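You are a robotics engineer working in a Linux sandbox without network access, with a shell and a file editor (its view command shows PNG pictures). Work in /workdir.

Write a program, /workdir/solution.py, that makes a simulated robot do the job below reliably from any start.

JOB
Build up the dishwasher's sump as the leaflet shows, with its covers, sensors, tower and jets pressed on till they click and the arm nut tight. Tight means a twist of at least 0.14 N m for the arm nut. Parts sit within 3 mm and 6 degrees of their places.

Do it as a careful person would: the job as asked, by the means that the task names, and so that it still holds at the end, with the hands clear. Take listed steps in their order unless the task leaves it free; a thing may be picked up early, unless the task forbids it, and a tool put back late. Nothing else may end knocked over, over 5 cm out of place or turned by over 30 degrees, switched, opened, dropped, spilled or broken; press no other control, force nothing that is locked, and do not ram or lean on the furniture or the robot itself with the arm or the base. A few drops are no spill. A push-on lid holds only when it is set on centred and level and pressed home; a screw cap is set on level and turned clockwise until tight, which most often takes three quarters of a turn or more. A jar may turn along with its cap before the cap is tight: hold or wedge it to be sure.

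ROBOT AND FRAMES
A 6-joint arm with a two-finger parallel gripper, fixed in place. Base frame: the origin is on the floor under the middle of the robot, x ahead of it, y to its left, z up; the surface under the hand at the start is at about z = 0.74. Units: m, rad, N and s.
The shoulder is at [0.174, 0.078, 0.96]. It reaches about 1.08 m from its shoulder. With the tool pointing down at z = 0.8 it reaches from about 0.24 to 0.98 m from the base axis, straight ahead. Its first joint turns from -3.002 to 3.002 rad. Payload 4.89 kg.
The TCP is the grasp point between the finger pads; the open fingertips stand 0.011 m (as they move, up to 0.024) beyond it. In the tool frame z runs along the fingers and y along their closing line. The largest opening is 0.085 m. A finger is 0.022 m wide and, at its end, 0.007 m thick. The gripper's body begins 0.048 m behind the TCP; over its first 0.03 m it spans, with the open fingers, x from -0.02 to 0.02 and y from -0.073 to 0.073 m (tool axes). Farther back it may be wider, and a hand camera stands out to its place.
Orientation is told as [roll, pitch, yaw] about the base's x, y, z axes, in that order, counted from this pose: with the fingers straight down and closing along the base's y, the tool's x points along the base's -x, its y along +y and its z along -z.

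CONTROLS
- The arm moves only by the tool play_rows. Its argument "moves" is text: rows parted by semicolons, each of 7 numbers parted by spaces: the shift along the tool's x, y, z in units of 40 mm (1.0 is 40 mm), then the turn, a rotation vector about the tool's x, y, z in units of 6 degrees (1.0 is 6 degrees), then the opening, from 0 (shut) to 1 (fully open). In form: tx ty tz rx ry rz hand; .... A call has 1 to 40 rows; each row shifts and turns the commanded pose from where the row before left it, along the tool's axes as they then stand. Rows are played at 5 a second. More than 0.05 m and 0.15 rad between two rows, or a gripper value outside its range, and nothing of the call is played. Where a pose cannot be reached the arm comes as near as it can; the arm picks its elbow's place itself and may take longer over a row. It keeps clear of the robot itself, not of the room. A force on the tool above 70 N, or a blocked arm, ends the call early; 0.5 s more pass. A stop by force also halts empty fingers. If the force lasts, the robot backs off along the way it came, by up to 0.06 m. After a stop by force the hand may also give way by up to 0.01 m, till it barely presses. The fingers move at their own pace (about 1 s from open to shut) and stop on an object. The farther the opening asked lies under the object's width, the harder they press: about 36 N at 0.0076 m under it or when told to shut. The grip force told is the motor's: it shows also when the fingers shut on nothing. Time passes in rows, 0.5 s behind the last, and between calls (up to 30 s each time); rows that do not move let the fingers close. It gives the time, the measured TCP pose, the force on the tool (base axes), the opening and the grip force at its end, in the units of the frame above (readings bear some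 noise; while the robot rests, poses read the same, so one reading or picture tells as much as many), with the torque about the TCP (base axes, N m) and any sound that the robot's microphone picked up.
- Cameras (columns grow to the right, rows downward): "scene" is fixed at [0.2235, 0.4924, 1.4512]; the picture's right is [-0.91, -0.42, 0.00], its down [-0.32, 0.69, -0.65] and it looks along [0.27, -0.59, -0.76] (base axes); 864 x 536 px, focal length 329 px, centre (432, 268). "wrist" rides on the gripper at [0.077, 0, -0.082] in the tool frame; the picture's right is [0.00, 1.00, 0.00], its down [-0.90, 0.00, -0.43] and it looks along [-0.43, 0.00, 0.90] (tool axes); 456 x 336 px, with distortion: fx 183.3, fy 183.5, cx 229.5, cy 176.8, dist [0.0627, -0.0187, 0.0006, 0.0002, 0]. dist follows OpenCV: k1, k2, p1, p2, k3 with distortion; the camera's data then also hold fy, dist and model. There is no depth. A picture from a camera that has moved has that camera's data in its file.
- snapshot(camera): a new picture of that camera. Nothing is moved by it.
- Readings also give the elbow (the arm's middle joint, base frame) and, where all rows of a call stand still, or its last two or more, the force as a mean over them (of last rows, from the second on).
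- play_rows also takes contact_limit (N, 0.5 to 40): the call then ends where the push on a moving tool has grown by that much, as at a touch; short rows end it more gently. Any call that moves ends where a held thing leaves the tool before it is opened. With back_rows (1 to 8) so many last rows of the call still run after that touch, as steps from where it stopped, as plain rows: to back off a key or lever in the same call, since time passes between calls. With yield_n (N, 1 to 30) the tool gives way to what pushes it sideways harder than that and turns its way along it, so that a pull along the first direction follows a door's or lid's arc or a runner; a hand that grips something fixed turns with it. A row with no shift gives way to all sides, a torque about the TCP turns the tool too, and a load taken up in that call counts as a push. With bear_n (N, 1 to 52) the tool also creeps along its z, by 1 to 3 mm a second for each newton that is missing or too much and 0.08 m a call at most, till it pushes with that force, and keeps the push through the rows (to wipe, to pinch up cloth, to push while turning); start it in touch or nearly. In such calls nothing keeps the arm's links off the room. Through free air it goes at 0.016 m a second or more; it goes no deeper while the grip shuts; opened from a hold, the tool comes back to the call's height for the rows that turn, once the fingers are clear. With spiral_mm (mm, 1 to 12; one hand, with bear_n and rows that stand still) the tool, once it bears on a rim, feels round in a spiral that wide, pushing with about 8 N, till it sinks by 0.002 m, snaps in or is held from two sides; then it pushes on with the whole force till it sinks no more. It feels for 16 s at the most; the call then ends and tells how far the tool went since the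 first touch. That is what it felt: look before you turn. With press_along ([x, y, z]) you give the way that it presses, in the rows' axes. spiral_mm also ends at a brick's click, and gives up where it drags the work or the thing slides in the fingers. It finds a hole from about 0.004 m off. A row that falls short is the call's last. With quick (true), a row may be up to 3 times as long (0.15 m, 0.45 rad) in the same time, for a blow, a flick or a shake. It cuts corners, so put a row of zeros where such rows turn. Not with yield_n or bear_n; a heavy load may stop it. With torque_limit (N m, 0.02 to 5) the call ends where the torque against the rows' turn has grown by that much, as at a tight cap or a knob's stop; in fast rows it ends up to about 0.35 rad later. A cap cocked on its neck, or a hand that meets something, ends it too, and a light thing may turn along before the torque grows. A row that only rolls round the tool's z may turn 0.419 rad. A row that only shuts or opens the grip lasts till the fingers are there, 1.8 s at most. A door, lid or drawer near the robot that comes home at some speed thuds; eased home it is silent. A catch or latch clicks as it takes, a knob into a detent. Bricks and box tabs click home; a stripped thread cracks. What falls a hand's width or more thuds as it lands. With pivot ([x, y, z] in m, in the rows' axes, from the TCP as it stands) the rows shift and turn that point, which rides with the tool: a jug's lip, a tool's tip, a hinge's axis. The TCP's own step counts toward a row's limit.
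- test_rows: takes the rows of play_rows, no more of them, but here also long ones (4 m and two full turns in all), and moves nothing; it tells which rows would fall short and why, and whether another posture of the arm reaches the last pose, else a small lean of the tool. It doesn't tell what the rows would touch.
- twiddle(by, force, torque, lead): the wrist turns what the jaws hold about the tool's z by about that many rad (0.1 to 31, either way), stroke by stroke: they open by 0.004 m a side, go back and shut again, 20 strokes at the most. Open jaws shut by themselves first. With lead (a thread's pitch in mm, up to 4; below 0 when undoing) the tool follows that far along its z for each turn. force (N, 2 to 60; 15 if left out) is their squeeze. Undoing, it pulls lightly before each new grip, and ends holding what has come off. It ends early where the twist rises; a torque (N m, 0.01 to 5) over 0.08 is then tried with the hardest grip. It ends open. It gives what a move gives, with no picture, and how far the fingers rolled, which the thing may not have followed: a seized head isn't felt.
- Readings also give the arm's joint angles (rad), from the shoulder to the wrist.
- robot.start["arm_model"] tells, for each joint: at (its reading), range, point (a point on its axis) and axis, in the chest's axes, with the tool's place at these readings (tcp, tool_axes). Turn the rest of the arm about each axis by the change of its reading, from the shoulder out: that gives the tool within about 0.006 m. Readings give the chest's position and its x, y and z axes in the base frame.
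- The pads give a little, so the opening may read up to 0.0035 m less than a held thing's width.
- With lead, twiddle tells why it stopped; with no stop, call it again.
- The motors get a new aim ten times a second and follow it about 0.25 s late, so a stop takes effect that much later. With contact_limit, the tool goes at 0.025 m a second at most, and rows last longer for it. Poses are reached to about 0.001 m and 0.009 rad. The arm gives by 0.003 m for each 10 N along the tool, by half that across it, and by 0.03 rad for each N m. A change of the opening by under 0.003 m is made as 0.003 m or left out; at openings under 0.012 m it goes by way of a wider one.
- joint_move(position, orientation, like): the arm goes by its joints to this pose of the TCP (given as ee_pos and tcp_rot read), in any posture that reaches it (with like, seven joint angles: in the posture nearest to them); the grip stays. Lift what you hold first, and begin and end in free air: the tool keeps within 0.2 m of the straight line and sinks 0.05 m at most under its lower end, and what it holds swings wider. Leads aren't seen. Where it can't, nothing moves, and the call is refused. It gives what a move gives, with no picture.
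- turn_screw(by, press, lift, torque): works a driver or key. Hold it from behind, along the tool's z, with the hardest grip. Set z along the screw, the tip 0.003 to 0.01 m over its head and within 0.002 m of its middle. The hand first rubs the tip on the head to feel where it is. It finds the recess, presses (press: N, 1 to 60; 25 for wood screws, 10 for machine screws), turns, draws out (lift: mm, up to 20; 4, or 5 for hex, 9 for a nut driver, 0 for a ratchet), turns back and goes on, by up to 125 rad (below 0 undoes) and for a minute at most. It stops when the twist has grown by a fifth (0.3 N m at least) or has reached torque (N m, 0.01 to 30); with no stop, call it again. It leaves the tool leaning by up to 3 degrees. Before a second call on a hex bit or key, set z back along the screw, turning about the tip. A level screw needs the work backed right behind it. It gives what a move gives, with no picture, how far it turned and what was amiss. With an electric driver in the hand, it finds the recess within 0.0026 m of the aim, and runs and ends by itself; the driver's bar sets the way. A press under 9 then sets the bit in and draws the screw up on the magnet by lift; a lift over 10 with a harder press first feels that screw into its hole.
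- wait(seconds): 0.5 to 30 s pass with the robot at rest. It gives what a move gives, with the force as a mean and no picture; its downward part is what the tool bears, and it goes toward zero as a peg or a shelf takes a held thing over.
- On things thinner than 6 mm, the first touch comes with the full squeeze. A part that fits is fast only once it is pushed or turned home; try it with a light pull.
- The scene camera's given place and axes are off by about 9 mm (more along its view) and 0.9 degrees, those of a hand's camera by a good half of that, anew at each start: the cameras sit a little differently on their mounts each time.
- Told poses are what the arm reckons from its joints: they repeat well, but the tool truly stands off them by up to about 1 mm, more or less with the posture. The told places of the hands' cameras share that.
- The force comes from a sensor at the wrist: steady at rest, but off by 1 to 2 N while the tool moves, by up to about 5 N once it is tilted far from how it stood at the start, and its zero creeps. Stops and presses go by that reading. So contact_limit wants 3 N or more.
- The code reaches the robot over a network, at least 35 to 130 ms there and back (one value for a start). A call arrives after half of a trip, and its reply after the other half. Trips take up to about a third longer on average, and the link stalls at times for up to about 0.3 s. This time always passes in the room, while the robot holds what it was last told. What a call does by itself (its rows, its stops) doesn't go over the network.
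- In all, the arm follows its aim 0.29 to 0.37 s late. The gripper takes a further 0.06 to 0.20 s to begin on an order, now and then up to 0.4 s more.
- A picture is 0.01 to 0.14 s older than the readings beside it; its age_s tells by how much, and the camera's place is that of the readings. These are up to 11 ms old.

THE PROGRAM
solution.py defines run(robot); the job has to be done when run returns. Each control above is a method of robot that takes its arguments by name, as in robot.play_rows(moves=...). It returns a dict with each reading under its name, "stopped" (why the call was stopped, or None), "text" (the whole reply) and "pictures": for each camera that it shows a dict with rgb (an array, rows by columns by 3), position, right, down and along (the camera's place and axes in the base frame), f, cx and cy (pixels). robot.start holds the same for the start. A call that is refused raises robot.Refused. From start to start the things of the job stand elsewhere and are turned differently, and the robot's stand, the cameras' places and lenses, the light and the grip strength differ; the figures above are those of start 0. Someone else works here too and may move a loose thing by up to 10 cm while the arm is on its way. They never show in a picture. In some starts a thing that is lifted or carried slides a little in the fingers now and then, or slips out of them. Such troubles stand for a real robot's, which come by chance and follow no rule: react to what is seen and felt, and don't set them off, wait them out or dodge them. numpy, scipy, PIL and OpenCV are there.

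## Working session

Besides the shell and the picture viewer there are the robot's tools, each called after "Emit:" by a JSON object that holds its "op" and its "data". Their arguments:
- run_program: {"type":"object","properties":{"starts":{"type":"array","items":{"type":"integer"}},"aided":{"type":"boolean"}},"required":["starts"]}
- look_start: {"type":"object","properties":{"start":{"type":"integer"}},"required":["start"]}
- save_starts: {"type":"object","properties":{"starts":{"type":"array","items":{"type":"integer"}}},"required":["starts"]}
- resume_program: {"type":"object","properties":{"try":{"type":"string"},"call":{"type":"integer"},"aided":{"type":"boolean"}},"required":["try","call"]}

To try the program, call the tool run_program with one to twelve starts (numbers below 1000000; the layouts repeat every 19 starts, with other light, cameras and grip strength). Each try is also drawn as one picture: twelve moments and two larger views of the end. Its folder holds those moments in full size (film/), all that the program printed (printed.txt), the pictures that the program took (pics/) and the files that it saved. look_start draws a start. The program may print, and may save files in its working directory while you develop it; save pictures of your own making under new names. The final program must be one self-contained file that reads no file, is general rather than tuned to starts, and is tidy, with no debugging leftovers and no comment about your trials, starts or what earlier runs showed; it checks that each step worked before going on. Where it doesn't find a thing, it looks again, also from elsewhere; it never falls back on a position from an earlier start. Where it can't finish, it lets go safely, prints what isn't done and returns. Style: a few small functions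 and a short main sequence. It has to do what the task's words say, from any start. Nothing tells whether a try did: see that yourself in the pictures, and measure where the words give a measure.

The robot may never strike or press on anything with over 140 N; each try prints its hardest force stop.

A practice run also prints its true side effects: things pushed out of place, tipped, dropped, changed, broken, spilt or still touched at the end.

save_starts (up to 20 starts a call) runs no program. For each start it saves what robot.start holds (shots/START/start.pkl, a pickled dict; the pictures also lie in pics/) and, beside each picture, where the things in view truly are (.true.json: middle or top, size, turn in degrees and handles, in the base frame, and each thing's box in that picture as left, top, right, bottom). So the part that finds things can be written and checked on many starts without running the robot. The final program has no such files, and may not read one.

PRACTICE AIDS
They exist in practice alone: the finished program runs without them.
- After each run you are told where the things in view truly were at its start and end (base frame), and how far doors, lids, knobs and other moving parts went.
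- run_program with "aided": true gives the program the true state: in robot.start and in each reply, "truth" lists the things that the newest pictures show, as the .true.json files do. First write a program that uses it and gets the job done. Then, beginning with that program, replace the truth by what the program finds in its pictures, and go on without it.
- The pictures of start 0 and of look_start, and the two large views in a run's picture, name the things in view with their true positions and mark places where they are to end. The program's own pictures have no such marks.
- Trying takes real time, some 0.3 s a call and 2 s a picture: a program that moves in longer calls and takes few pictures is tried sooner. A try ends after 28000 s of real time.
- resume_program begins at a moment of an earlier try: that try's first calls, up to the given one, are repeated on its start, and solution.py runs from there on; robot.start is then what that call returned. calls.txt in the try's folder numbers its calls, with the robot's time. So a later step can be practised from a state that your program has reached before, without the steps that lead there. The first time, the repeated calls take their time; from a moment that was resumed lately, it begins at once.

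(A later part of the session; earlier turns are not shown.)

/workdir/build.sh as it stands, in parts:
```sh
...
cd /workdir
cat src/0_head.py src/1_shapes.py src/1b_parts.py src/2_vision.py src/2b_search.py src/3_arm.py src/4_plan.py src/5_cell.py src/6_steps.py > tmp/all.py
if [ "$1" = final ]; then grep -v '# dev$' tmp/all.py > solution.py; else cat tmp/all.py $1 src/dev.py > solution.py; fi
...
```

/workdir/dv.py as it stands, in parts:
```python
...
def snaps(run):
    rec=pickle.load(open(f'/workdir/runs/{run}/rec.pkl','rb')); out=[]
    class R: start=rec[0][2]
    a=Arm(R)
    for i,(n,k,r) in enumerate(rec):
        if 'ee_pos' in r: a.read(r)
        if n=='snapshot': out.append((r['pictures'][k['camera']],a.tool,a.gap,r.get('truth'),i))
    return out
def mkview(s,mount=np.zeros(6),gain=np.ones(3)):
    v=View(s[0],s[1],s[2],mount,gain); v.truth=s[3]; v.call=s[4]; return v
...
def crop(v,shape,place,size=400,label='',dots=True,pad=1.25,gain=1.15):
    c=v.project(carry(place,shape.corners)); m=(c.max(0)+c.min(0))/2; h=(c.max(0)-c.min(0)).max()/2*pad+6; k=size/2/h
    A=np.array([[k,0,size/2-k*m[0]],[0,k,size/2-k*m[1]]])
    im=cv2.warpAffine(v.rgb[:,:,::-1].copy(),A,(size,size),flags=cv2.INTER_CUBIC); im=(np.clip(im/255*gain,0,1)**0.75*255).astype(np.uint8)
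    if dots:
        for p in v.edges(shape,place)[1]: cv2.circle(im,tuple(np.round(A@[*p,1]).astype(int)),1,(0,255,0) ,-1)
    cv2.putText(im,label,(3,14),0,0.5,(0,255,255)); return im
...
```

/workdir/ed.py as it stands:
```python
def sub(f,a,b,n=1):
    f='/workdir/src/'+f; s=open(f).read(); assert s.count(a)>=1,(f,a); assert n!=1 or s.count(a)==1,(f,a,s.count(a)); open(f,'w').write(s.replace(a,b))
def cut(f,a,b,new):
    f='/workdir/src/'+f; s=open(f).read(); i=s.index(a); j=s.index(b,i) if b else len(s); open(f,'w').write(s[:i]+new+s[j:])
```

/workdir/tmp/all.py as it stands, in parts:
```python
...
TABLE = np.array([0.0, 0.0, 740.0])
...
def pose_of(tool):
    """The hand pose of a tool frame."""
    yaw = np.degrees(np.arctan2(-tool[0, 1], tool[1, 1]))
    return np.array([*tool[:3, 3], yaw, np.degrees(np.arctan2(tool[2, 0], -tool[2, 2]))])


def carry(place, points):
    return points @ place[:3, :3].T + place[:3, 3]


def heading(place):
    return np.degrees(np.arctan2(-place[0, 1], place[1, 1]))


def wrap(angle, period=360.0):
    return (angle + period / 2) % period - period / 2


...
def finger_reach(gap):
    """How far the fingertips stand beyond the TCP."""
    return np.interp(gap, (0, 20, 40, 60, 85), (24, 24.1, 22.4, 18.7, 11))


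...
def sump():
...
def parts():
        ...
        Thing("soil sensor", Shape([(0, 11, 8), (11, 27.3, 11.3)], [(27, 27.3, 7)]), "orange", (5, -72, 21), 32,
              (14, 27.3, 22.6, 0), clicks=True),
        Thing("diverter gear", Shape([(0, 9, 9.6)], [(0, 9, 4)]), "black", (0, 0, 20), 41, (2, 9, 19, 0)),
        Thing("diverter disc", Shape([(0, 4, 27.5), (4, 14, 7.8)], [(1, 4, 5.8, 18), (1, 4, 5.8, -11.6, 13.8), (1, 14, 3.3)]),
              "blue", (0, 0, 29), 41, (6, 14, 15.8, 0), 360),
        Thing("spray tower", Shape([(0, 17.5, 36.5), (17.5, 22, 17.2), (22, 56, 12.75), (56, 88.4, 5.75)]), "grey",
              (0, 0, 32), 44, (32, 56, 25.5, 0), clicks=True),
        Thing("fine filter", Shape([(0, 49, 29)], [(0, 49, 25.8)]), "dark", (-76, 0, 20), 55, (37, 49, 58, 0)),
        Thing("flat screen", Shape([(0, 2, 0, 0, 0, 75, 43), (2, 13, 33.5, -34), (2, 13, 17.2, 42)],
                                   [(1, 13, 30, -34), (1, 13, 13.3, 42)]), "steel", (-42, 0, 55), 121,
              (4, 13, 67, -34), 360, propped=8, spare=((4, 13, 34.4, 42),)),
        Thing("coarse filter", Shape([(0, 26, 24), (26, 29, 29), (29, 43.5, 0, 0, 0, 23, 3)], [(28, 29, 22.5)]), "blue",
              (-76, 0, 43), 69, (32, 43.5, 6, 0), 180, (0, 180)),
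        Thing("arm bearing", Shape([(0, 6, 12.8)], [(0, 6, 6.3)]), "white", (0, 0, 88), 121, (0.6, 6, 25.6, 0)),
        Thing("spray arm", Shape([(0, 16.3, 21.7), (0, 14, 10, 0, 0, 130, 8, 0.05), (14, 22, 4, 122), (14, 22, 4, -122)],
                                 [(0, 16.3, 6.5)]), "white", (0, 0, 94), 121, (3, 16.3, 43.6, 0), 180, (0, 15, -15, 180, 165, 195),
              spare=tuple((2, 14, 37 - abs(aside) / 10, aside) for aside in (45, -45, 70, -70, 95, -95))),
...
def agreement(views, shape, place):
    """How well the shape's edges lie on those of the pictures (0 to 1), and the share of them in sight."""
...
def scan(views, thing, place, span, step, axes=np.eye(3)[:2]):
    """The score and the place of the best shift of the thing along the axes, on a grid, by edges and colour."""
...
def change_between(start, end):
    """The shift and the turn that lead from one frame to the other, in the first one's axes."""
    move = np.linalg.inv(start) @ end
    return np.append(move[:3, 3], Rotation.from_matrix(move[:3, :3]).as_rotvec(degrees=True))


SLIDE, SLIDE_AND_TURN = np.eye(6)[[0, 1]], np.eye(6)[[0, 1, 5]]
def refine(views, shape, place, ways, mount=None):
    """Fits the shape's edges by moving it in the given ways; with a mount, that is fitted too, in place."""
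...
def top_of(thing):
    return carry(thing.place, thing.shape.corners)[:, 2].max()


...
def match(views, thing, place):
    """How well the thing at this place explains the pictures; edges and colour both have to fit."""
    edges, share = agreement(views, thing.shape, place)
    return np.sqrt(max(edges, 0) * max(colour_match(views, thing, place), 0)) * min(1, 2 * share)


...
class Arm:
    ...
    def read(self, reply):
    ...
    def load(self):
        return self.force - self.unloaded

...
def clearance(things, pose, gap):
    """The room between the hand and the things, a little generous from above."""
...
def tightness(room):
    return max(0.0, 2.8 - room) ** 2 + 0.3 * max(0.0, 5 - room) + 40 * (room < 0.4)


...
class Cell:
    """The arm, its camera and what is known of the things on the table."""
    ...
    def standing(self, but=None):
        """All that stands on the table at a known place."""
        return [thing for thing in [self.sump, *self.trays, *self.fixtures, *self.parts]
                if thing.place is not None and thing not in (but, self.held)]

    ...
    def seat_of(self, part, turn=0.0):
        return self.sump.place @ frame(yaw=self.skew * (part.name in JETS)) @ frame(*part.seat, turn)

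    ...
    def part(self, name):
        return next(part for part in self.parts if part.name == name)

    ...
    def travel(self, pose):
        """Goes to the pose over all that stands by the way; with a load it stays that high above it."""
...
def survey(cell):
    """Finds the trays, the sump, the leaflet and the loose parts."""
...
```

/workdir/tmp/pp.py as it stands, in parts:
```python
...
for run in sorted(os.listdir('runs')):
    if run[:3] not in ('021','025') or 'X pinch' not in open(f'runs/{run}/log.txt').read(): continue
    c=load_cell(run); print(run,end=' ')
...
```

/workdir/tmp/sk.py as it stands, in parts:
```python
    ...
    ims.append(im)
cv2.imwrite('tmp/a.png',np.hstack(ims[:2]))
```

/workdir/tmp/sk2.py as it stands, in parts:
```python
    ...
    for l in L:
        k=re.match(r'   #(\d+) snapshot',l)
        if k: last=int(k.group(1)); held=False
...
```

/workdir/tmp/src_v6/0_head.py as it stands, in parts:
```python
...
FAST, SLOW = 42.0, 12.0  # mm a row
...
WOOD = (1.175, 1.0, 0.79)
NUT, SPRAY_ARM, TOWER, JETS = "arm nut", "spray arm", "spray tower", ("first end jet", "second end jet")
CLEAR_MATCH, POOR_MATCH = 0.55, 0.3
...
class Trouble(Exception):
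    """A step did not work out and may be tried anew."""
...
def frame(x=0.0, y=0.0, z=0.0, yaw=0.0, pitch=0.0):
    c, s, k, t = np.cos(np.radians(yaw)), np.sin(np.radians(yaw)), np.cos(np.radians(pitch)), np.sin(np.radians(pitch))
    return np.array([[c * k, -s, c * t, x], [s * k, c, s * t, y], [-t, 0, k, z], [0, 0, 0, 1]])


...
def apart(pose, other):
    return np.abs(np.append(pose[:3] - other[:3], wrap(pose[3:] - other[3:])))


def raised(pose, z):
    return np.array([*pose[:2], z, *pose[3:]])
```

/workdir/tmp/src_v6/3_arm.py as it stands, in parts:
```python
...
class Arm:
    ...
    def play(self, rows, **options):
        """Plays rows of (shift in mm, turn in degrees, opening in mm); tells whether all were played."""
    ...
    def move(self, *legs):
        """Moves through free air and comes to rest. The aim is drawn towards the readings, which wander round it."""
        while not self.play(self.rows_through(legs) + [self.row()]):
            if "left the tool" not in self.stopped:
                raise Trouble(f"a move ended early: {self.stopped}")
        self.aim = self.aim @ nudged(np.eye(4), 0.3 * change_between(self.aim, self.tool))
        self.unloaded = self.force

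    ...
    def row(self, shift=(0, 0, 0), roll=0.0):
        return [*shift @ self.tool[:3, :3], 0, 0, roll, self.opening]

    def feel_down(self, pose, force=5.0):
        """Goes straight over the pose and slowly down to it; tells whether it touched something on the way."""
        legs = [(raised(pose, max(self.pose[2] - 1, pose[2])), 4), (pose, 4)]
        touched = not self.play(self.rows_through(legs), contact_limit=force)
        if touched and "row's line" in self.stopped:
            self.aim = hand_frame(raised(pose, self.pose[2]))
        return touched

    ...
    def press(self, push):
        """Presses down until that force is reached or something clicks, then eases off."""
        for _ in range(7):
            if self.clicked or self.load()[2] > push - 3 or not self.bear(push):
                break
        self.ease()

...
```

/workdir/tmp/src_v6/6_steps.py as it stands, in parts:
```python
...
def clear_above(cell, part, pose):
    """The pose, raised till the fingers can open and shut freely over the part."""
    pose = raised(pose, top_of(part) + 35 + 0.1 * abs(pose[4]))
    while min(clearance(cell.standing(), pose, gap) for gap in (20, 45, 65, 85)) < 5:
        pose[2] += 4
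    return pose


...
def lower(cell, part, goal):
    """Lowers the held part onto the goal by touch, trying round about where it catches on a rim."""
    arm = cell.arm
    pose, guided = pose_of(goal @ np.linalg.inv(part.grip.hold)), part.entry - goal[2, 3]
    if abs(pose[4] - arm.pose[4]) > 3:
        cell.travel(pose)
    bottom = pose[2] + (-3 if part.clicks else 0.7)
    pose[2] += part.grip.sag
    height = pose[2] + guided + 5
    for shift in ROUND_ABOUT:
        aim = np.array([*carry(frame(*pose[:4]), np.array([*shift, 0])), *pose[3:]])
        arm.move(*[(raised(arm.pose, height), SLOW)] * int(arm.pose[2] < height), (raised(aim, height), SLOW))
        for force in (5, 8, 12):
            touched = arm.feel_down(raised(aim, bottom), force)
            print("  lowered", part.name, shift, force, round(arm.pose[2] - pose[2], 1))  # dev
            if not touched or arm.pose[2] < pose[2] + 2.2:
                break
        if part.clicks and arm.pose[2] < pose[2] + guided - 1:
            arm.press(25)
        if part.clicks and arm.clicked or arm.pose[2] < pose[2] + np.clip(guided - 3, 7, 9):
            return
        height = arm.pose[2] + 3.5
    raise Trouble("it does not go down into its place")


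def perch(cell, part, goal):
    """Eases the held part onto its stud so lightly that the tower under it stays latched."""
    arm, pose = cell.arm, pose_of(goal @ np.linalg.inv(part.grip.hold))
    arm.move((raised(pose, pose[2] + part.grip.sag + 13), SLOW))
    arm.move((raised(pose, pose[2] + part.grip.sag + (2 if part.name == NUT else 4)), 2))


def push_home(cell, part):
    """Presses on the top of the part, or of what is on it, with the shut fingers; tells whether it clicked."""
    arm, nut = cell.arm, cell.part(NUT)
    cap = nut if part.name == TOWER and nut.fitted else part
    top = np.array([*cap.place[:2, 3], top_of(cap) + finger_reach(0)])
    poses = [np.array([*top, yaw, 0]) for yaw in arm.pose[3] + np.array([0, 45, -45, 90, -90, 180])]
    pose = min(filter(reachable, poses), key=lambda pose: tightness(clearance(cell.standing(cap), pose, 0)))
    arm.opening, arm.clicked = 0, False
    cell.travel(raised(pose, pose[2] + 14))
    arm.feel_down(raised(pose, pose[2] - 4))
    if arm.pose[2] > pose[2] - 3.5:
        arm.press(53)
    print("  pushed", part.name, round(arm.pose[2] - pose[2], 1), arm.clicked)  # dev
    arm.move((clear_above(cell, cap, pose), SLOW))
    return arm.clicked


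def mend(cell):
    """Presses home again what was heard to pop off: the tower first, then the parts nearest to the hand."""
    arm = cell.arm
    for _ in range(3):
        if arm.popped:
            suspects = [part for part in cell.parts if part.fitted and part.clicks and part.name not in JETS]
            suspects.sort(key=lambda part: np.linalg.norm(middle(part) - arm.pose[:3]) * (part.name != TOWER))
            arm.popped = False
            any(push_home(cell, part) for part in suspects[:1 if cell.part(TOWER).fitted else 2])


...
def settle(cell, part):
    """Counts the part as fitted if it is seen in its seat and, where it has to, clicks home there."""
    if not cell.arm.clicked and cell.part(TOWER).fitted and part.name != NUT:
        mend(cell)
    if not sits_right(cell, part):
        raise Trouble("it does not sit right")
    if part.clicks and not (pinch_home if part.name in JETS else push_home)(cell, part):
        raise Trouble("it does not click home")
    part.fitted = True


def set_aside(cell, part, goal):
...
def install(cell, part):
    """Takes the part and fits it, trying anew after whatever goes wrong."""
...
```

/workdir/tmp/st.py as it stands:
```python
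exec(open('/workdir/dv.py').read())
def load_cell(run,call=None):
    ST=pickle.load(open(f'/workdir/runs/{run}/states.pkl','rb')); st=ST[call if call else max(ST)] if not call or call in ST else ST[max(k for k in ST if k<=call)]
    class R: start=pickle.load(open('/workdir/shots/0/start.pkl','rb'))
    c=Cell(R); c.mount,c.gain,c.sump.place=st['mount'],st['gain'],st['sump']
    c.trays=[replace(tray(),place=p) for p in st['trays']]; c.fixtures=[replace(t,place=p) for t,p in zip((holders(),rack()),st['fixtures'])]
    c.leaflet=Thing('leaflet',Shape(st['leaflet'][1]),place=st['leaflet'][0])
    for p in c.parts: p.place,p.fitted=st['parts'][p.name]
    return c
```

```bash
cd /workdir && sed -n 384,424p runs/027_start86/log.txt | cut -c1-170 | sed 's/stopped in row.*got//'; grep calibrated runs/027_*/log.txt; python - <<'E'
exec(open('/workdir/tmp/st.py').read())
S=snaps('027_start86')
for s in S:
    if 228<s[4]<350:
        print(s[4],s[1][:3,3].round(1),[(t['name'][-7:],np.round(np.array(t['centre'])*1000-TABLE,1).tolist(),t.get('tilt')) for t in s[3] if t['name'] in ('arm bearing','arm nut','spray tower','dishwasher sump')])
E
```

```text
   #261 snapshot
  close spray arm 0.73 [709.9 718.2   4. ] -180.0 0 shift [-0.6 -0.6  0. ]
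  grip spray arm [ 704.9  716.9   27.7 -165.    20. ] 57 True [672. 326. 118. -75.  20.] [-3.3  0.  24. ] 0
   #262 t491 w2567 play n10 {'contact_limit': 6} p(704.8 717.5 29.0) y-165 l20 F[1.5, -0.1, 0.9] T0.040 g57.1/0 
   #263 t492 w2578 play n1  p(704.9 717.6 29.4) y-165 l20 F[-0.9, 0.4, 2.5] T0.050 g42.4/46 
   #264 t501 w2626 play n40  p(672.8 325.8 158.6) y-75 l20 F[-0.9, -0.8, -0.3] T-0.060 g42.4/45 
   #265 snapshot
  hold spray arm 0.19 0.19 0 0
  sump 0.47 [-0.1 -0.4] 0.28
   #266 t503 w2633 play n2  p(672.9 326.3 151.9) y-75 l20 F[-0.6, -1.0, 0.2] T-0.030 g42.4/46 
   #267 t506 w2645 play n9 {'contact_limit': 5} p(672.0 326.0 120.7) y-75 l20 F[-0.9, -0.4, 0.6] T-0.030 g42.4/46 
  lowered spray arm (0, 0) 5 1.3
   #268 t507 w2650 play n1  p(672.0 325.9 120.6) y-75 l20 F[-0.9, -0.4, 1.2] T-0.040 g50.8/0 
   #269 t508 w2655 play n4  p(672.1 326.0 154.5) y-75 l20 F[-0.5, -1.5, -0.2] T-0.060 g50.8/0 
   #270 snapshot
  seated spray arm 0.45 [-0.4  0.2  0.7] 0
   #271 t514 w2670 play n20  p(586.2 567.9 55.3) y-15 l0 F[0.5, -0.6, -0.2] T0.020 g44.9/0 
   #272 snapshot
  close arm nut 0.59 [586.6 567.3   4. ] -0.0 0 shift [ 0.3 -0.6  0. ]
  grip arm nut [586.6 567.3  30.3 -15.    0. ] 43 True [671. 330. 147. 165.   0.] [ 0.  -0.  26.3] 0
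   #273 t515 w2676 play n1  p(586.2 567.9 55.3) y-15 l0 F[0.3, -0.9, 0.5] T0.010 g44.9/0 
   #274 t517 w2683 play n8 {'contact_limit': 6} p(586.1 568.2 31.3) y-15 l0 F[0.4, -0.9, 0.1] T0.010 g44.9/0 
   #275 t519 w2690 play n1  p(586.1 568.2 31.4) y-15 l0 F[-0.1, -1.3, 0.1] T0.010 g29.5/46 
   #276 t526 w2726 play n29  p(670.9 330.4 160.4) y165 l-0 F[-0.4, 0.0, -0.3] T0.030 g29.5/46 
   #277 snapshot
  hold arm nut 0.28 0.28 0 0
  sump 0.4 [ 0.2 -0.1] -0.02
   #278 t527 w2735 play n2  p(671.7 330.2 161.5) y165 l-0 F[-0.2, -0.1, -0.5] T0.010 g29.5/46 
   #279 t529 w2751 play n7  p(671.7 329.9 150.0) y165 l0 F[-0.2, -0.8, 0.3] T0.020 g29.5/46 
   #280 t531 w2767 play n1  p(671.7 329.9 150.1) y165 l0 F[0.1, -1.1, 0.3] T0.010 g37.2/0 
   #281 t532 w2770 play n3  p(671.6 330.1 172.9) y165 l0 F[0.0, -1.0, -0.9] T0.000 g37.2/0 
   #282 snapshot
  seated arm nut 0.06 [-0.8 11.   0. ] 0.12
arm nut: it does not sit right
   #283 t534 w2776 play n1  p(671.6 330.1 172.9) y165 l0 F[0.2, -1.0, -0.6] T-0.010 g43.2/0 
   #284 t535 w2780 play n4  p(671.1 330.4 203.5) y165 l0 F[0.2, -0.6, -0.9] T0.000 g43.2/0 
   #285 t536 w2785 play n2  p(681.7 331.5 170.9) y165 l-0 F[0.6, -0.6, -0.1] T0.010 g43.2/0 
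   #286 snapshot
   #287 t540 w2797 play n10  p(681.8 331.5 171.2) y95 l0 F[0.2, -0.6, -0.5] T-0.010 g43.2/0 
   #288 snapshot
  close arm nut 0.09 [690.  343.  115.4] 9.9 84 shift [ 15.7  13.2 -11.9]
runs/027_start60/log.txt:  calibrated [-0.27  0.16 -8.38  0.52 -0.08  0.41] [697.5 241.7] -85.9 [0.52, 0.53, 0.52, 0.53]
runs/027_start81/log.txt:  calibrated [ 5.34  3.39 -5.25 -0.18  0.39 -0.87] [667.9 273.1] -86.2 [0.49, 0.53, 0.5, 0.5]
runs/027_start82/log.txt:  calibrated [  1.29   3.83 -13.22  -0.31   0.29  -1.21] [667.6 280.5] 13.5 [0.44, 0.26, 0.41, 0.35]
runs/027_start83/log.txt:  calibrated [ 3.17  3.48 -5.99 -0.06 -0.15 -0.05] [655.1 196.5] 168.3 [0.49, 0.53, 0.53, 0.56]
runs/027_start84/log.txt:  calibrated [-0.51  0.02  4.15  0.71  0.04 -0.13] [682.9 179.8] -94.2 [0.53, 0.57, 0.55, 0.54]
runs/027_start85/log.txt:  calibrated [-4.34  3.9  -7.1   0.2  -0.54 -0.1 ] [745.2 180.8] 91.1 [0.5, 0.47, 0.48, 0.53]
runs/027_start86/log.txt:  calibrated [ 2.29 -2.7  -1.57  0.41  0.2   0.06] [670.2 330.4] -89.9 [0.51, 0.52, 0.5, 0.51]
runs/027_start87/log.txt:  calibrated [-0.   -0.2   4.41 -0.14 -0.02  0.19] [675.1 335.2] -97.7 [0.55, 0.53, 0.55, 0.55]
runs/027_start88/log.txt:  calibrated [-0.04 -2.43  2.29  0.21  0.26  0.89] [659.9 325.9] -87.0 [0.5, 0.54, 0.52, 0.54]
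runs/027_start89/log.txt:  calibrated [ 4.33  3.65 -2.8  -0.04  0.38 -0.16] [648.9 276. ] -90.3 [0.5, 0.6, 0.55, 0.53]
runs/027_start90/log.txt:  calibrated [ 0.65  8.49 -3.06 -0.23 -0.18 -0.29] [639.6 229.7] -99.2 [0.49, 0.53, 0.51, 0.51]
runs/027_start91/log.txt:  calibrated [ 1.81  1.53 -0.27  0.31  0.24  0.66] [669.4 290.1] -88.8 [0.51, 0.58, 0.53, 0.53]
230 [592.6 650.5  45.6] [('er sump', [670.0, 330.0, 27.0], 0), ('bearing', [592.0, 650.0, 7.0], 0)]
235 [671.  331.  157.1] [('er sump', [670.0, 330.0, 27.0], 0), ('bearing', [671.0, 331.0, 136.0], 0)]
258 [670.4 330.5 155.2] [('er sump', [670.0, 330.0, 27.0], 0), ('bearing', [670.0, 330.0, 91.0], 0)]
261 [704.7 717.6  64.1] [('er sump', [670.0, 330.0, 27.0], 0), ('bearing', [670.0, 330.0, 91.0], 0)]
265 [672.8 325.8 158.6] [('er sump', [670.0, 330.0, 27.0], 0), ('bearing', [670.0, 330.0, 91.0], 0)]
270 [672.1 326.  154.5] [('er sump', [670.0, 330.0, 27.0], 0), ('bearing', [670.0, 330.0, 91.0], 0)]
272 [586.2 567.9  55.3] [('er sump', [670.0, 330.0, 27.0], 0), ('bearing', [670.0, 330.0, 91.0], 0)]
277 [670.9 330.4 160.4] [('er sump', [670.0, 330.0, 27.0], 0), ('bearing', [670.0, 330.0, 91.0], 0)]
282 [671.6 330.1 172.9] [('er sump', [670.0, 330.0, 27.0], 0), ('bearing', [671.0, 330.0, 91.0], 0)]
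286 [681.7 331.5 170.9] [('er sump', [670.0, 330.0, 27.0], 0), ('bearing', [671.0, 330.0, 91.0], 0)]
288 [681.8 331.5 171.2] [('er sump', [670.0, 330.0, 27.0], 0), ('bearing', [671.0, 330.0, 91.0], 0)]
290 [719.8 391.6 127.2] [('er sump', [670.0, 330.0, 27.0], 0), ('bearing', [671.0, 330.0, 91.0], 0)]
292 [720.  391.7 131.4] [('er sump', [670.0, 330.0, 27.0], 0), ('bearing', [671.0, 330.0, 91.0], 0)]
294 [619.3 389.7 130. ] [('er sump', [670.0, 330.0, 27.0], 0), ('bearing', [671.0, 330.0, 91.0], 0)]
296 [619.7 389.5 130.1] [('er sump', [670.0, 330.0, 27.0], 0), ('bearing', [671.0, 330.0, 91.0], 0)]
298 [623.2 418.1 128.9] [('er sump', [670.0, 330.0, 27.0], 0), ('bearing', [671.0, 330.0, 91.0], 0)]
300 [623.3 418.2 129.3] [('er sump', [670.0, 330.0, 27.0], 0), ('bearing', [671.0, 330.0, 91.0], 0)]
302 [624.4 385.1 134.7] [('er sump', [670.0, 330.0, 27.0], 0), ('bearing', [671.0, 330.0, 91.0], 0)]
304 [624.4 385.3 130.7] [('er sump', [670.0, 330.0, 27.0], 0), ('bearing', [671.0, 330.0, 91.0], 0)]
306 [616.3 350.7 133.7] [('er sump', [670.0, 330.0, 27.0], 0), ('bearing', [671.0, 330.0, 91.0], 0)]
308 [615.3 350.6 125.1] [('er sump', [670.0, 330.0, 27.0], 0), ('bearing', [671.0, 330.0, 91.0], 0)]
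312 [626.6 366.2 137.9] [('er sump', [670.0, 330.0, 27.0], 0), ('bearing', [671.0, 330.0, 91.0], 0)]
314 [626.8 366.2 133.7] [('er sump', [670.0, 330.0, 27.0], 0), ('bearing', [671.0, 330.0, 91.0], 0)]
316 [679.6 251.5 138.9] [('er sump', [670.0, 330.0, 27.0], 0), ('bearing', [671.0, 330.0, 91.0], 0)]
318 [679.4 251.5 138.6] [('er sump', [670.0, 330.0, 27.0], 0), ('bearing', [671.0, 330.0, 91.0], 0)]
320 [556.5 252.3  59.8] [('er sump', [670.0, 330.0, 27.0], 0), ('bearing', [671.0, 330.0, 91.0], 0)]
322 [556.1 252.3  59.4] [('er sump', [670.0, 330.0, 27.0], 0), ('bearing', [671.0, 330.0, 91.0], 0)]
333 [470.4 249.9  64.9] [('er sump', [670.0, 330.0, 27.0], 0), ('bearing', [671.0, 330.0, 91.0], 0)]
335 [470.4 249.8  64.4] [('er sump', [670.0, 330.0, 27.0], 0), ('bearing', [671.0, 330.0, 91.0], 0)]
346 [470.6 249.9  50.7] [('er sump', [670.0, 330.0, 27.0], 0), ('bearing', [671.0, 330.0, 91.0], 0)]
348 [470.7 249.8  50.3] [('er sump', [670.0, 330.0, 27.0], 0), ('bearing', [671.0, 330.0, 91.0], 0)]
```

```bash
cd /workdir && cat > tmp/sc.py <<'E'
exec(open('/workdir/tmp/st.py').read())
import os
ims=[]
for run in sorted(os.listdir('runs')):
    if run[:3] not in ('021','025','027'): continue
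    L=open(f'runs/{run}/log.txt').read().split('\n'); call=None; low=[]; last=None
    for l in L:
        k=re.match(r'   #(\d+) snapshot',l)
        if k: last=int(k.group(1))
        if l.startswith('  hold flat screen'): call=last; low=[]
        k=re.match(r'  lowered flat screen (\(.*\)) (\d+) (\S+)',l)
        if k: low.append(float(k.group(3)))
    if not call: continue
    S={s[4]:s for s in snaps(run)}; ST=pickle.load(open(f'runs/{run}/states.pkl','rb'))
    c=load_cell(run,call); v=mkview(S[call],c.mount,c.gain); sc=c.part('flat screen'); place=v.tool@ST[call]['held'][1]
    p=refine([v],sc.shape,scan([v],sc,place,3,1)[1],SLIDE_AND_TURN); ch=change_between(place,p)
    p6=refine([v],sc.shape,p,np.eye(6)); ch6=change_between(place,p6)
    sm=lambda q: (carry(np.linalg.inv(place)@q,np.array([42,0,0.])).round(1)-(42,0,0), carry(np.linalg.inv(place)@q,np.array([-34,0,0.])).round(1)-(-34,0,0))
    t=[t for t in S[call][3] if t['name']=='flat screen']
    tt=(np.array(t[0]['centre'])*1000-TABLE-carry(place,np.array([0,0,6.5])))@place[:3,:3] if t else None
    print(run,'rel yaw %4.0f lean %3.0f'%(wrap(pose_of(v.tool)[3]-heading(place)),pose_of(v.tool)[4]),'small',sm(p)[0][:2],'big',sm(p)[1][:2],'yaw %.1f'%ch[5],'%.2f>%.2f'%(agreement([v],sc.shape,place)[0],agreement([v],sc.shape,p)[0]),'true',tt.round(1),t[0]['tilt'],low[:3])
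    if run in ('027_start91','027_start87','025_start69'): ims.append(crop(v,sc.shape,p,600,run))
cv2.imwrite('tmp/a.png',np.hstack(ims))
E
python tmp/sc.py
```

```text
021_start39 rel yaw  -45 lean  30 small [0.5 0.2] big [0.5 0.2] yaw 0.0 0.43>0.55 true [-1.5  0.  -0.6] 0 [29.5, 13.4, 12.9]
021_start41 rel yaw  135 lean  -0 small [-0.3  0.9] big [-0.3  0.4] yaw 0.4 0.28>0.49 true [-0.6 -0.  -0. ] 10 [30.0, 0.9]
021_start42 rel yaw  -15 lean  30 small [-0.3  0.6] big [-0.3 -0.2] yaw 0.6 0.30>0.38 true [-1.8  0.8 -0.1] 0 [1.4]
021_start45 rel yaw    0 lean  10 small [-0.3  0. ] big [-0.3  0.5] yaw -0.3 0.40>0.52 true [-1.3 -0.5 -0.9] 0 [1.4]
021_start47 rel yaw -105 lean  20 small [ 0.6 -0. ] big [0.6 0. ] yaw -0.0 0.39>0.40 true [-0.   1.1  0. ] 0 [0.4]
021_start49 rel yaw  -30 lean  30 small [-0.7 -0.6] big [-0.7  0.6] yaw -0.9 0.24>0.45 true [-3.5  0.2  0.3] 0 [12.9, 2.1]
021_start52 rel yaw   75 lean  -0 small [ 0.2 -0.1] big [ 0.2 -0.2] yaw 0.1 0.51>0.54 true [-1.  -0.7 -0.4] 10 [0.1]
021_start53 rel yaw  -30 lean  20 small [ 0.  -0.1] big [0.  0.5] yaw -0.5 0.45>0.50 true [-3.1 -0.1 -0.3] 0 [2.2]
021_start54 rel yaw  -30 lean  30 small [-0.3  0.1] big [-0.3  0.3] yaw -0.2 0.38>0.46 true [-2.5  0.8 -0.6] 0 [2.3]
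021_start55 rel yaw   90 lean  -0 small [-0.1  0.6] big [-0.1  0.5] yaw 0.1 0.44>0.59 true [-0.8  1.6 -0.4] 10 [0.2]
021_start56 rel yaw  -30 lean  30 small [ 0.2 -0.4] big [0.2 0.2] yaw -0.4 0.42>0.44 true [-1.3  0.4 -0.2] 0 [1.2]
025_start57 rel yaw  120 lean   0 small [0.3 0. ] big [ 0.3 -0.3] yaw 0.2 0.37>0.43 true [-0.8 -1.1 -0.4] 0 [0.1]
025_start58 rel yaw  -45 lean  30 small [ 0.  -0.2] big [ 0.  -0.1] yaw -0.1 0.47>0.47 true [-1.4  0.6 -0. ] 0 [0.5]
025_start59 rel yaw   59 lean   0 small [-0.1 -0.4] big [-0.1 -0. ] yaw -0.3 0.57>0.59 true [ 0.3  0.3 -0.6] 0 [23.4, 12.1, 2.4]
025_start61 rel yaw  -15 lean  30 small [-0.8  0.2] big [-0.8  0.8] yaw -0.5 0.27>0.43 true [-1.6  0.5  0.4] 0 [14.6, 1.7]
025_start62 rel yaw   90 lean  -0 small [0.7 0.1] big [0.7 0.6] yaw -0.4 0.34>0.44 true [-1.2  0.2 -0.2] 10 [0.5]
025_start63 rel yaw  -30 lean  20 small [-0.1 -0.9] big [-0.1  0.2] yaw -0.8 0.36>0.44 true [-1.6 -0.2  0.1] 0 [1.7]
025_start64 rel yaw   -0 lean  10 small [ 0.3 -0.2] big [0.3 0.3] yaw -0.3 0.40>0.51 true [-1.3  0.9  0.4] 0 [-0.5]
025_start65 rel yaw   75 lean  -0 small [ 0.6 -0.1] big [0.6 0.4] yaw -0.4 0.41>0.46 true [-0.8 -0.3 -0.2] 10 [0.3]
025_start67 rel yaw  -30 lean  20 small [-0.2 -0.6] big [-0.2  0.6] yaw -0.9 0.38>0.52 true [-2.1 -0.1  0.5] 0 [1.2]
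025_start69 rel yaw  -15 lean  20 small [0.4 0.3] big [0.4 0.1] yaw 0.1 0.37>0.44 true [-1.4 -0.4  0. ] 0 [10.5, 10.2, 10.1]
025_start70 rel yaw  -30 lean  10 small [ 0.1 -0.2] big [0.1 0.1] yaw -0.3 0.52>0.53 true [-2.   0.1  0.3] 0 [0.3]
027_start60 rel yaw  135 lean   0 small [-0.3  0. ] big [-0.3 -0.2] yaw 0.1 0.48>0.49 true [-0.5  0.5  0. ] 10 [0.4]
027_start81 rel yaw   90 lean  -0 small [0.5 0.7] big [0.5 1.2] yaw -0.4 0.25>0.49 true [-1.2  0.3  0.9] 10 [0.2]
027_start82 rel yaw  -31 lean  20 small [-0.1  1. ] big [-0.1 -0.3] yaw 1.0 0.42>0.43 true [-1.2 -1.2  0.3] 0 [0.6]
027_start83 rel yaw    0 lean  10 small [0.1 0.4] big [0.1 0.2] yaw 0.2 0.45>0.48 true [-1.3 -0.1  0.5] 0 [0.6]
027_start84 rel yaw   75 lean  -0 small [-0.1 -0.2] big [-0.1  0. ] yaw -0.2 0.49>0.50 true [-0.2 -0.8  0.1] 10 [0.8]
027_start85 rel yaw -105 lean  20 small [0.4 0.8] big [0.4 0.6] yaw 0.2 0.35>0.54 true [-1.2  0.5 -0.4] 0 [1.5]
027_start86 rel yaw  -30 lean  20 small [-0.5  0.2] big [-0.4  1. ] yaw -0.6 0.29>0.47 true [-1.6  1.  -0.7] 0 [19.8, 1.3]
027_start87 rel yaw  -30 lean  30 small [-0.2 -0.2] big [-0.2  0.3] yaw -0.4 0.42>0.51 true [-1.2 -0.2 -0.2] 0 [24.2, 10.5, 10.6]
027_start88 rel yaw  166 lean  -0 small [-0.3 -0.4] big [-0.3  0. ] yaw -0.3 0.26>0.38 true [-1.3 -0.6  1. ] 20 [1.1]
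027_start89 rel yaw  -30 lean  10 small [0.3 1.3] big [0.3 0.8] yaw 0.4 0.40>0.53 true [-2.6  0.1  0.1] 0 [29.5, 2.5]
027_start90 rel yaw   75 lean  -0 small [ 0.2 -0.4] big [0.2 0.1] yaw -0.3 0.45>0.47 true [ 0.2  0.2 -0.3] 10 [1.7]
027_start91 rel yaw  -30 lean  20 small [0.1 1. ] big [0.1 0.6] yaw 0.3 0.44>0.52 true [-1.1 -0.4 -0.6] 0 [15.5, 11.1, 10.9]
```

View /workdir/tmp/a.png

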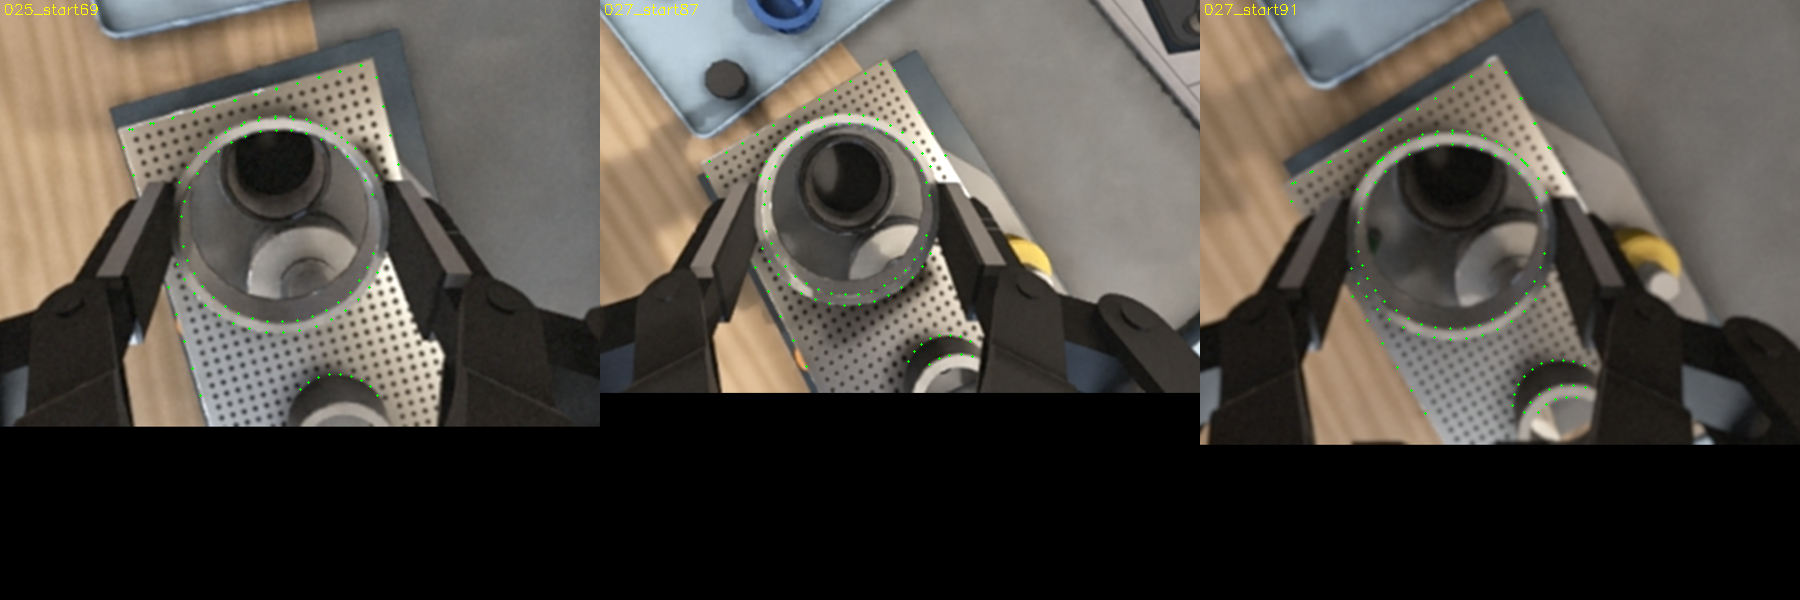

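```bash
cd /workdir && python - <<'E'
from ed import *
sub('0_head.py','NUT, SPRAY_ARM, TOWER, JETS = "arm nut", "spray arm", "spray tower", ("first end jet", "second end jet")',
 'TOWER, SCREEN, SPRAY_ARM, NUT = "spray tower", "flat screen", "spray arm", "arm nut"\nJETS = "first end jet", "second end jet"')
sub('3_arm.py','''    def feel_down(self''','''    def centre_over(self, pose):
        """Takes out the millimetre by which a move may have missed the pose."""
        for _ in range(5):
            miss = pose[:2] - self.pose[:2]
            print("  miss", miss.round(1))  # dev
            if np.hypot(*miss) < 0.4:
                break
            self.play([self.row((*0.8 * miss, 0)), self.row()])

    def feel_down(self''')
sub('6_steps.py','''(2 if part.name == NUT else 4)), 2))
''','''(2 if part.name == NUT else 4)), 2))
    arm.centre_over(pose)
''')
sub('6_steps.py','np.clip(guided - 3, 7, 9)','np.clip(guided - 3, 7, 11.5)')
cut('6_steps.py','def push_home(cell, part):','def mend(cell):','''def point_at(cell, things, point, height):
    """Brings the shut fingers so high over the point, turned clear of the things; returns the pose that touches it."""
    arm = cell.arm
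    poses = [np.array([*point + (0, 0, finger_reach(0)), yaw, lean]) for lean in (0, -12) for yaw in wrap(arm.pose[3] + np.arange(0, 360, 15))]
    pose = min(filter(reachable, poses), key=lambda pose: tightness(clearance(things, pose, 0)) + apart(pose, arm.pose)[3] / 200 - pose[4])
    arm.opening, arm.clicked = 0, False
    cell.travel(raised(pose, pose[2] + height))
    return pose


def push_home(cell, part):
    """Presses on the top of the part, or of what is on it, with the shut fingers; tells whether it clicked."""
    arm, nut = cell.arm, cell.part(NUT)
    cap = nut if part.name == TOWER and nut.fitted else part
    pose = point_at(cell, cell.standing(cap), np.array([*cap.place[:2, 3], top_of(cap)]), 14)
    arm.feel_down(raised(pose, pose[2] - 4))
    if arm.pose[2] > pose[2] - 3.5:
        arm.press(53)
    print("  pushed", part.name, round(arm.pose[2] - pose[2], 1), arm.clicked)  # dev
    arm.move((clear_above(cell, cap, pose), SLOW))
    return arm.clicked


def pat_level(cell, screen):
    """Pats down that end of the screen which may hang on the tower; tells whether it then lies at its height."""
    arm = cell.arm
    pose = point_at(cell, cell.standing(screen), carry(screen.place, np.array([73, 0, 2])), 45)
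    for force in (4, 6, 9, 12):
        arm.feel_down(raised(pose, pose[2] - 1), force)
        height = arm.pose[2] - pose[2]
        print("  patted", force, round(height, 1), arm.load().round(1), round(clearance(cell.standing(screen), pose, 0), 1))  # dev
        if height < 1.5:
            break
    arm.move((clear_above(cell, cell.part(TOWER), pose), 2 * SLOW))
    return height < 2


''')
sub('6_steps.py','''        raise Trouble("it does not click home")
''','''        raise Trouble("it does not click home")
    if part.name == SCREEN and not pat_level(cell, part):
        raise Trouble("it does not lie level")
''')
E
cat > tmp/exp8.py <<'E'

def truth(cell):
    r = cell.robot.snapshot(camera="wrist")
    return [(t['name'][:5], np.round(np.array(t['centre'])*1000-TABLE).tolist(), t.get('tilt')) for t in r['truth'] if t['name'] in ('spray tower','flat screen','fine filter')]

_lower, _pat, _n = lower, pat_level, []
def lower(cell, part, goal):
    if part.name == SCREEN and not _n:
        _n.append(1)
        k = int(abs(cell.sump.place[0, 3] * 1000)) % 4
        goal = [goal @ frame(1.3), goal @ frame(-1.3), goal @ frame(-34, 0, 0, 1.2) @ frame(34), goal @ frame(-34, 0, 0, -1.2) @ frame(34)][k]
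        print("  X provoke", k)
    return _lower(cell, part, goal)

def pat_level(cell, screen):
    print("  X before", truth(cell))
    ok = _pat(cell, screen)
    print("  X after", ok, truth(cell))
    return ok

def tighten(cell): pass

def run(robot):
    cell = Cell(robot); arm = cell.arm
    survey(cell)
    for name in [TOWER, "fine filter", SCREEN, "arm bearing", SPRAY_ARM, NUT]:
        install(cell, cell.part(name))
    print("X end")
E
./build.sh tmp/exp8.py; cat > tmp/t.py <<'E'
exec(open('/workdir/tmp/st.py').read())
import os
for run in sorted(os.listdir('runs')):
    if run[:3]!='027': continue
    L=open(f'runs/{run}/log.txt').read(); call=int(re.findall(r'#(\d+) snapshot\n  seated flat',L)[-1])
    c=load_cell(run,call); sc=c.part(SCREEN); sc.place=c.seat_of(sc); c.travel=lambda p:None
    p=point_at(c,c.standing(sc),carry(sc.place,np.array([73,0,2])),45)
    print(run,p.round(),round(wrap(p[3]-heading(sc.place))),round(clearance(c.standing(sc),p,0),1), round(clearance([sc],raised(p,p[2]+3),0),1))
E
python tmp/t.py
```

```text
1810 solution.py
027_start60 [699. 211.  81.  90.   0.] 176 5.3 2.8
027_start81 [670. 242.  81.  90.   0.] 176 5.3 2.8
027_start82 [699. 289.  81.  15.   0.] 2 5.3 2.8
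027_start83 [625. 203.  81. -15.   0.] 177 5.3 2.8
027_start84 [681. 149.  81.  90.   0.] -176 5.2 2.7
027_start85 [745. 212.  81.  90.   0.] -1 5.3 2.8
027_start86 [670. 300.  81.  90.   0.] 180 5.3 2.8
027_start87 [671. 305.  81.  75.   0.] 173 4.7 2.6
027_start88 [662. 295.  81.  90.   0.] 177 5.3 2.8
027_start89 [649. 245.  81.  90.   0.] -179 5.3 2.8
027_start90 [634. 199.  81.  75.   0.] 174 5.0 2.7
027_start91 [671. 260.  81.  90.   0.] 179 5.3 2.8
```

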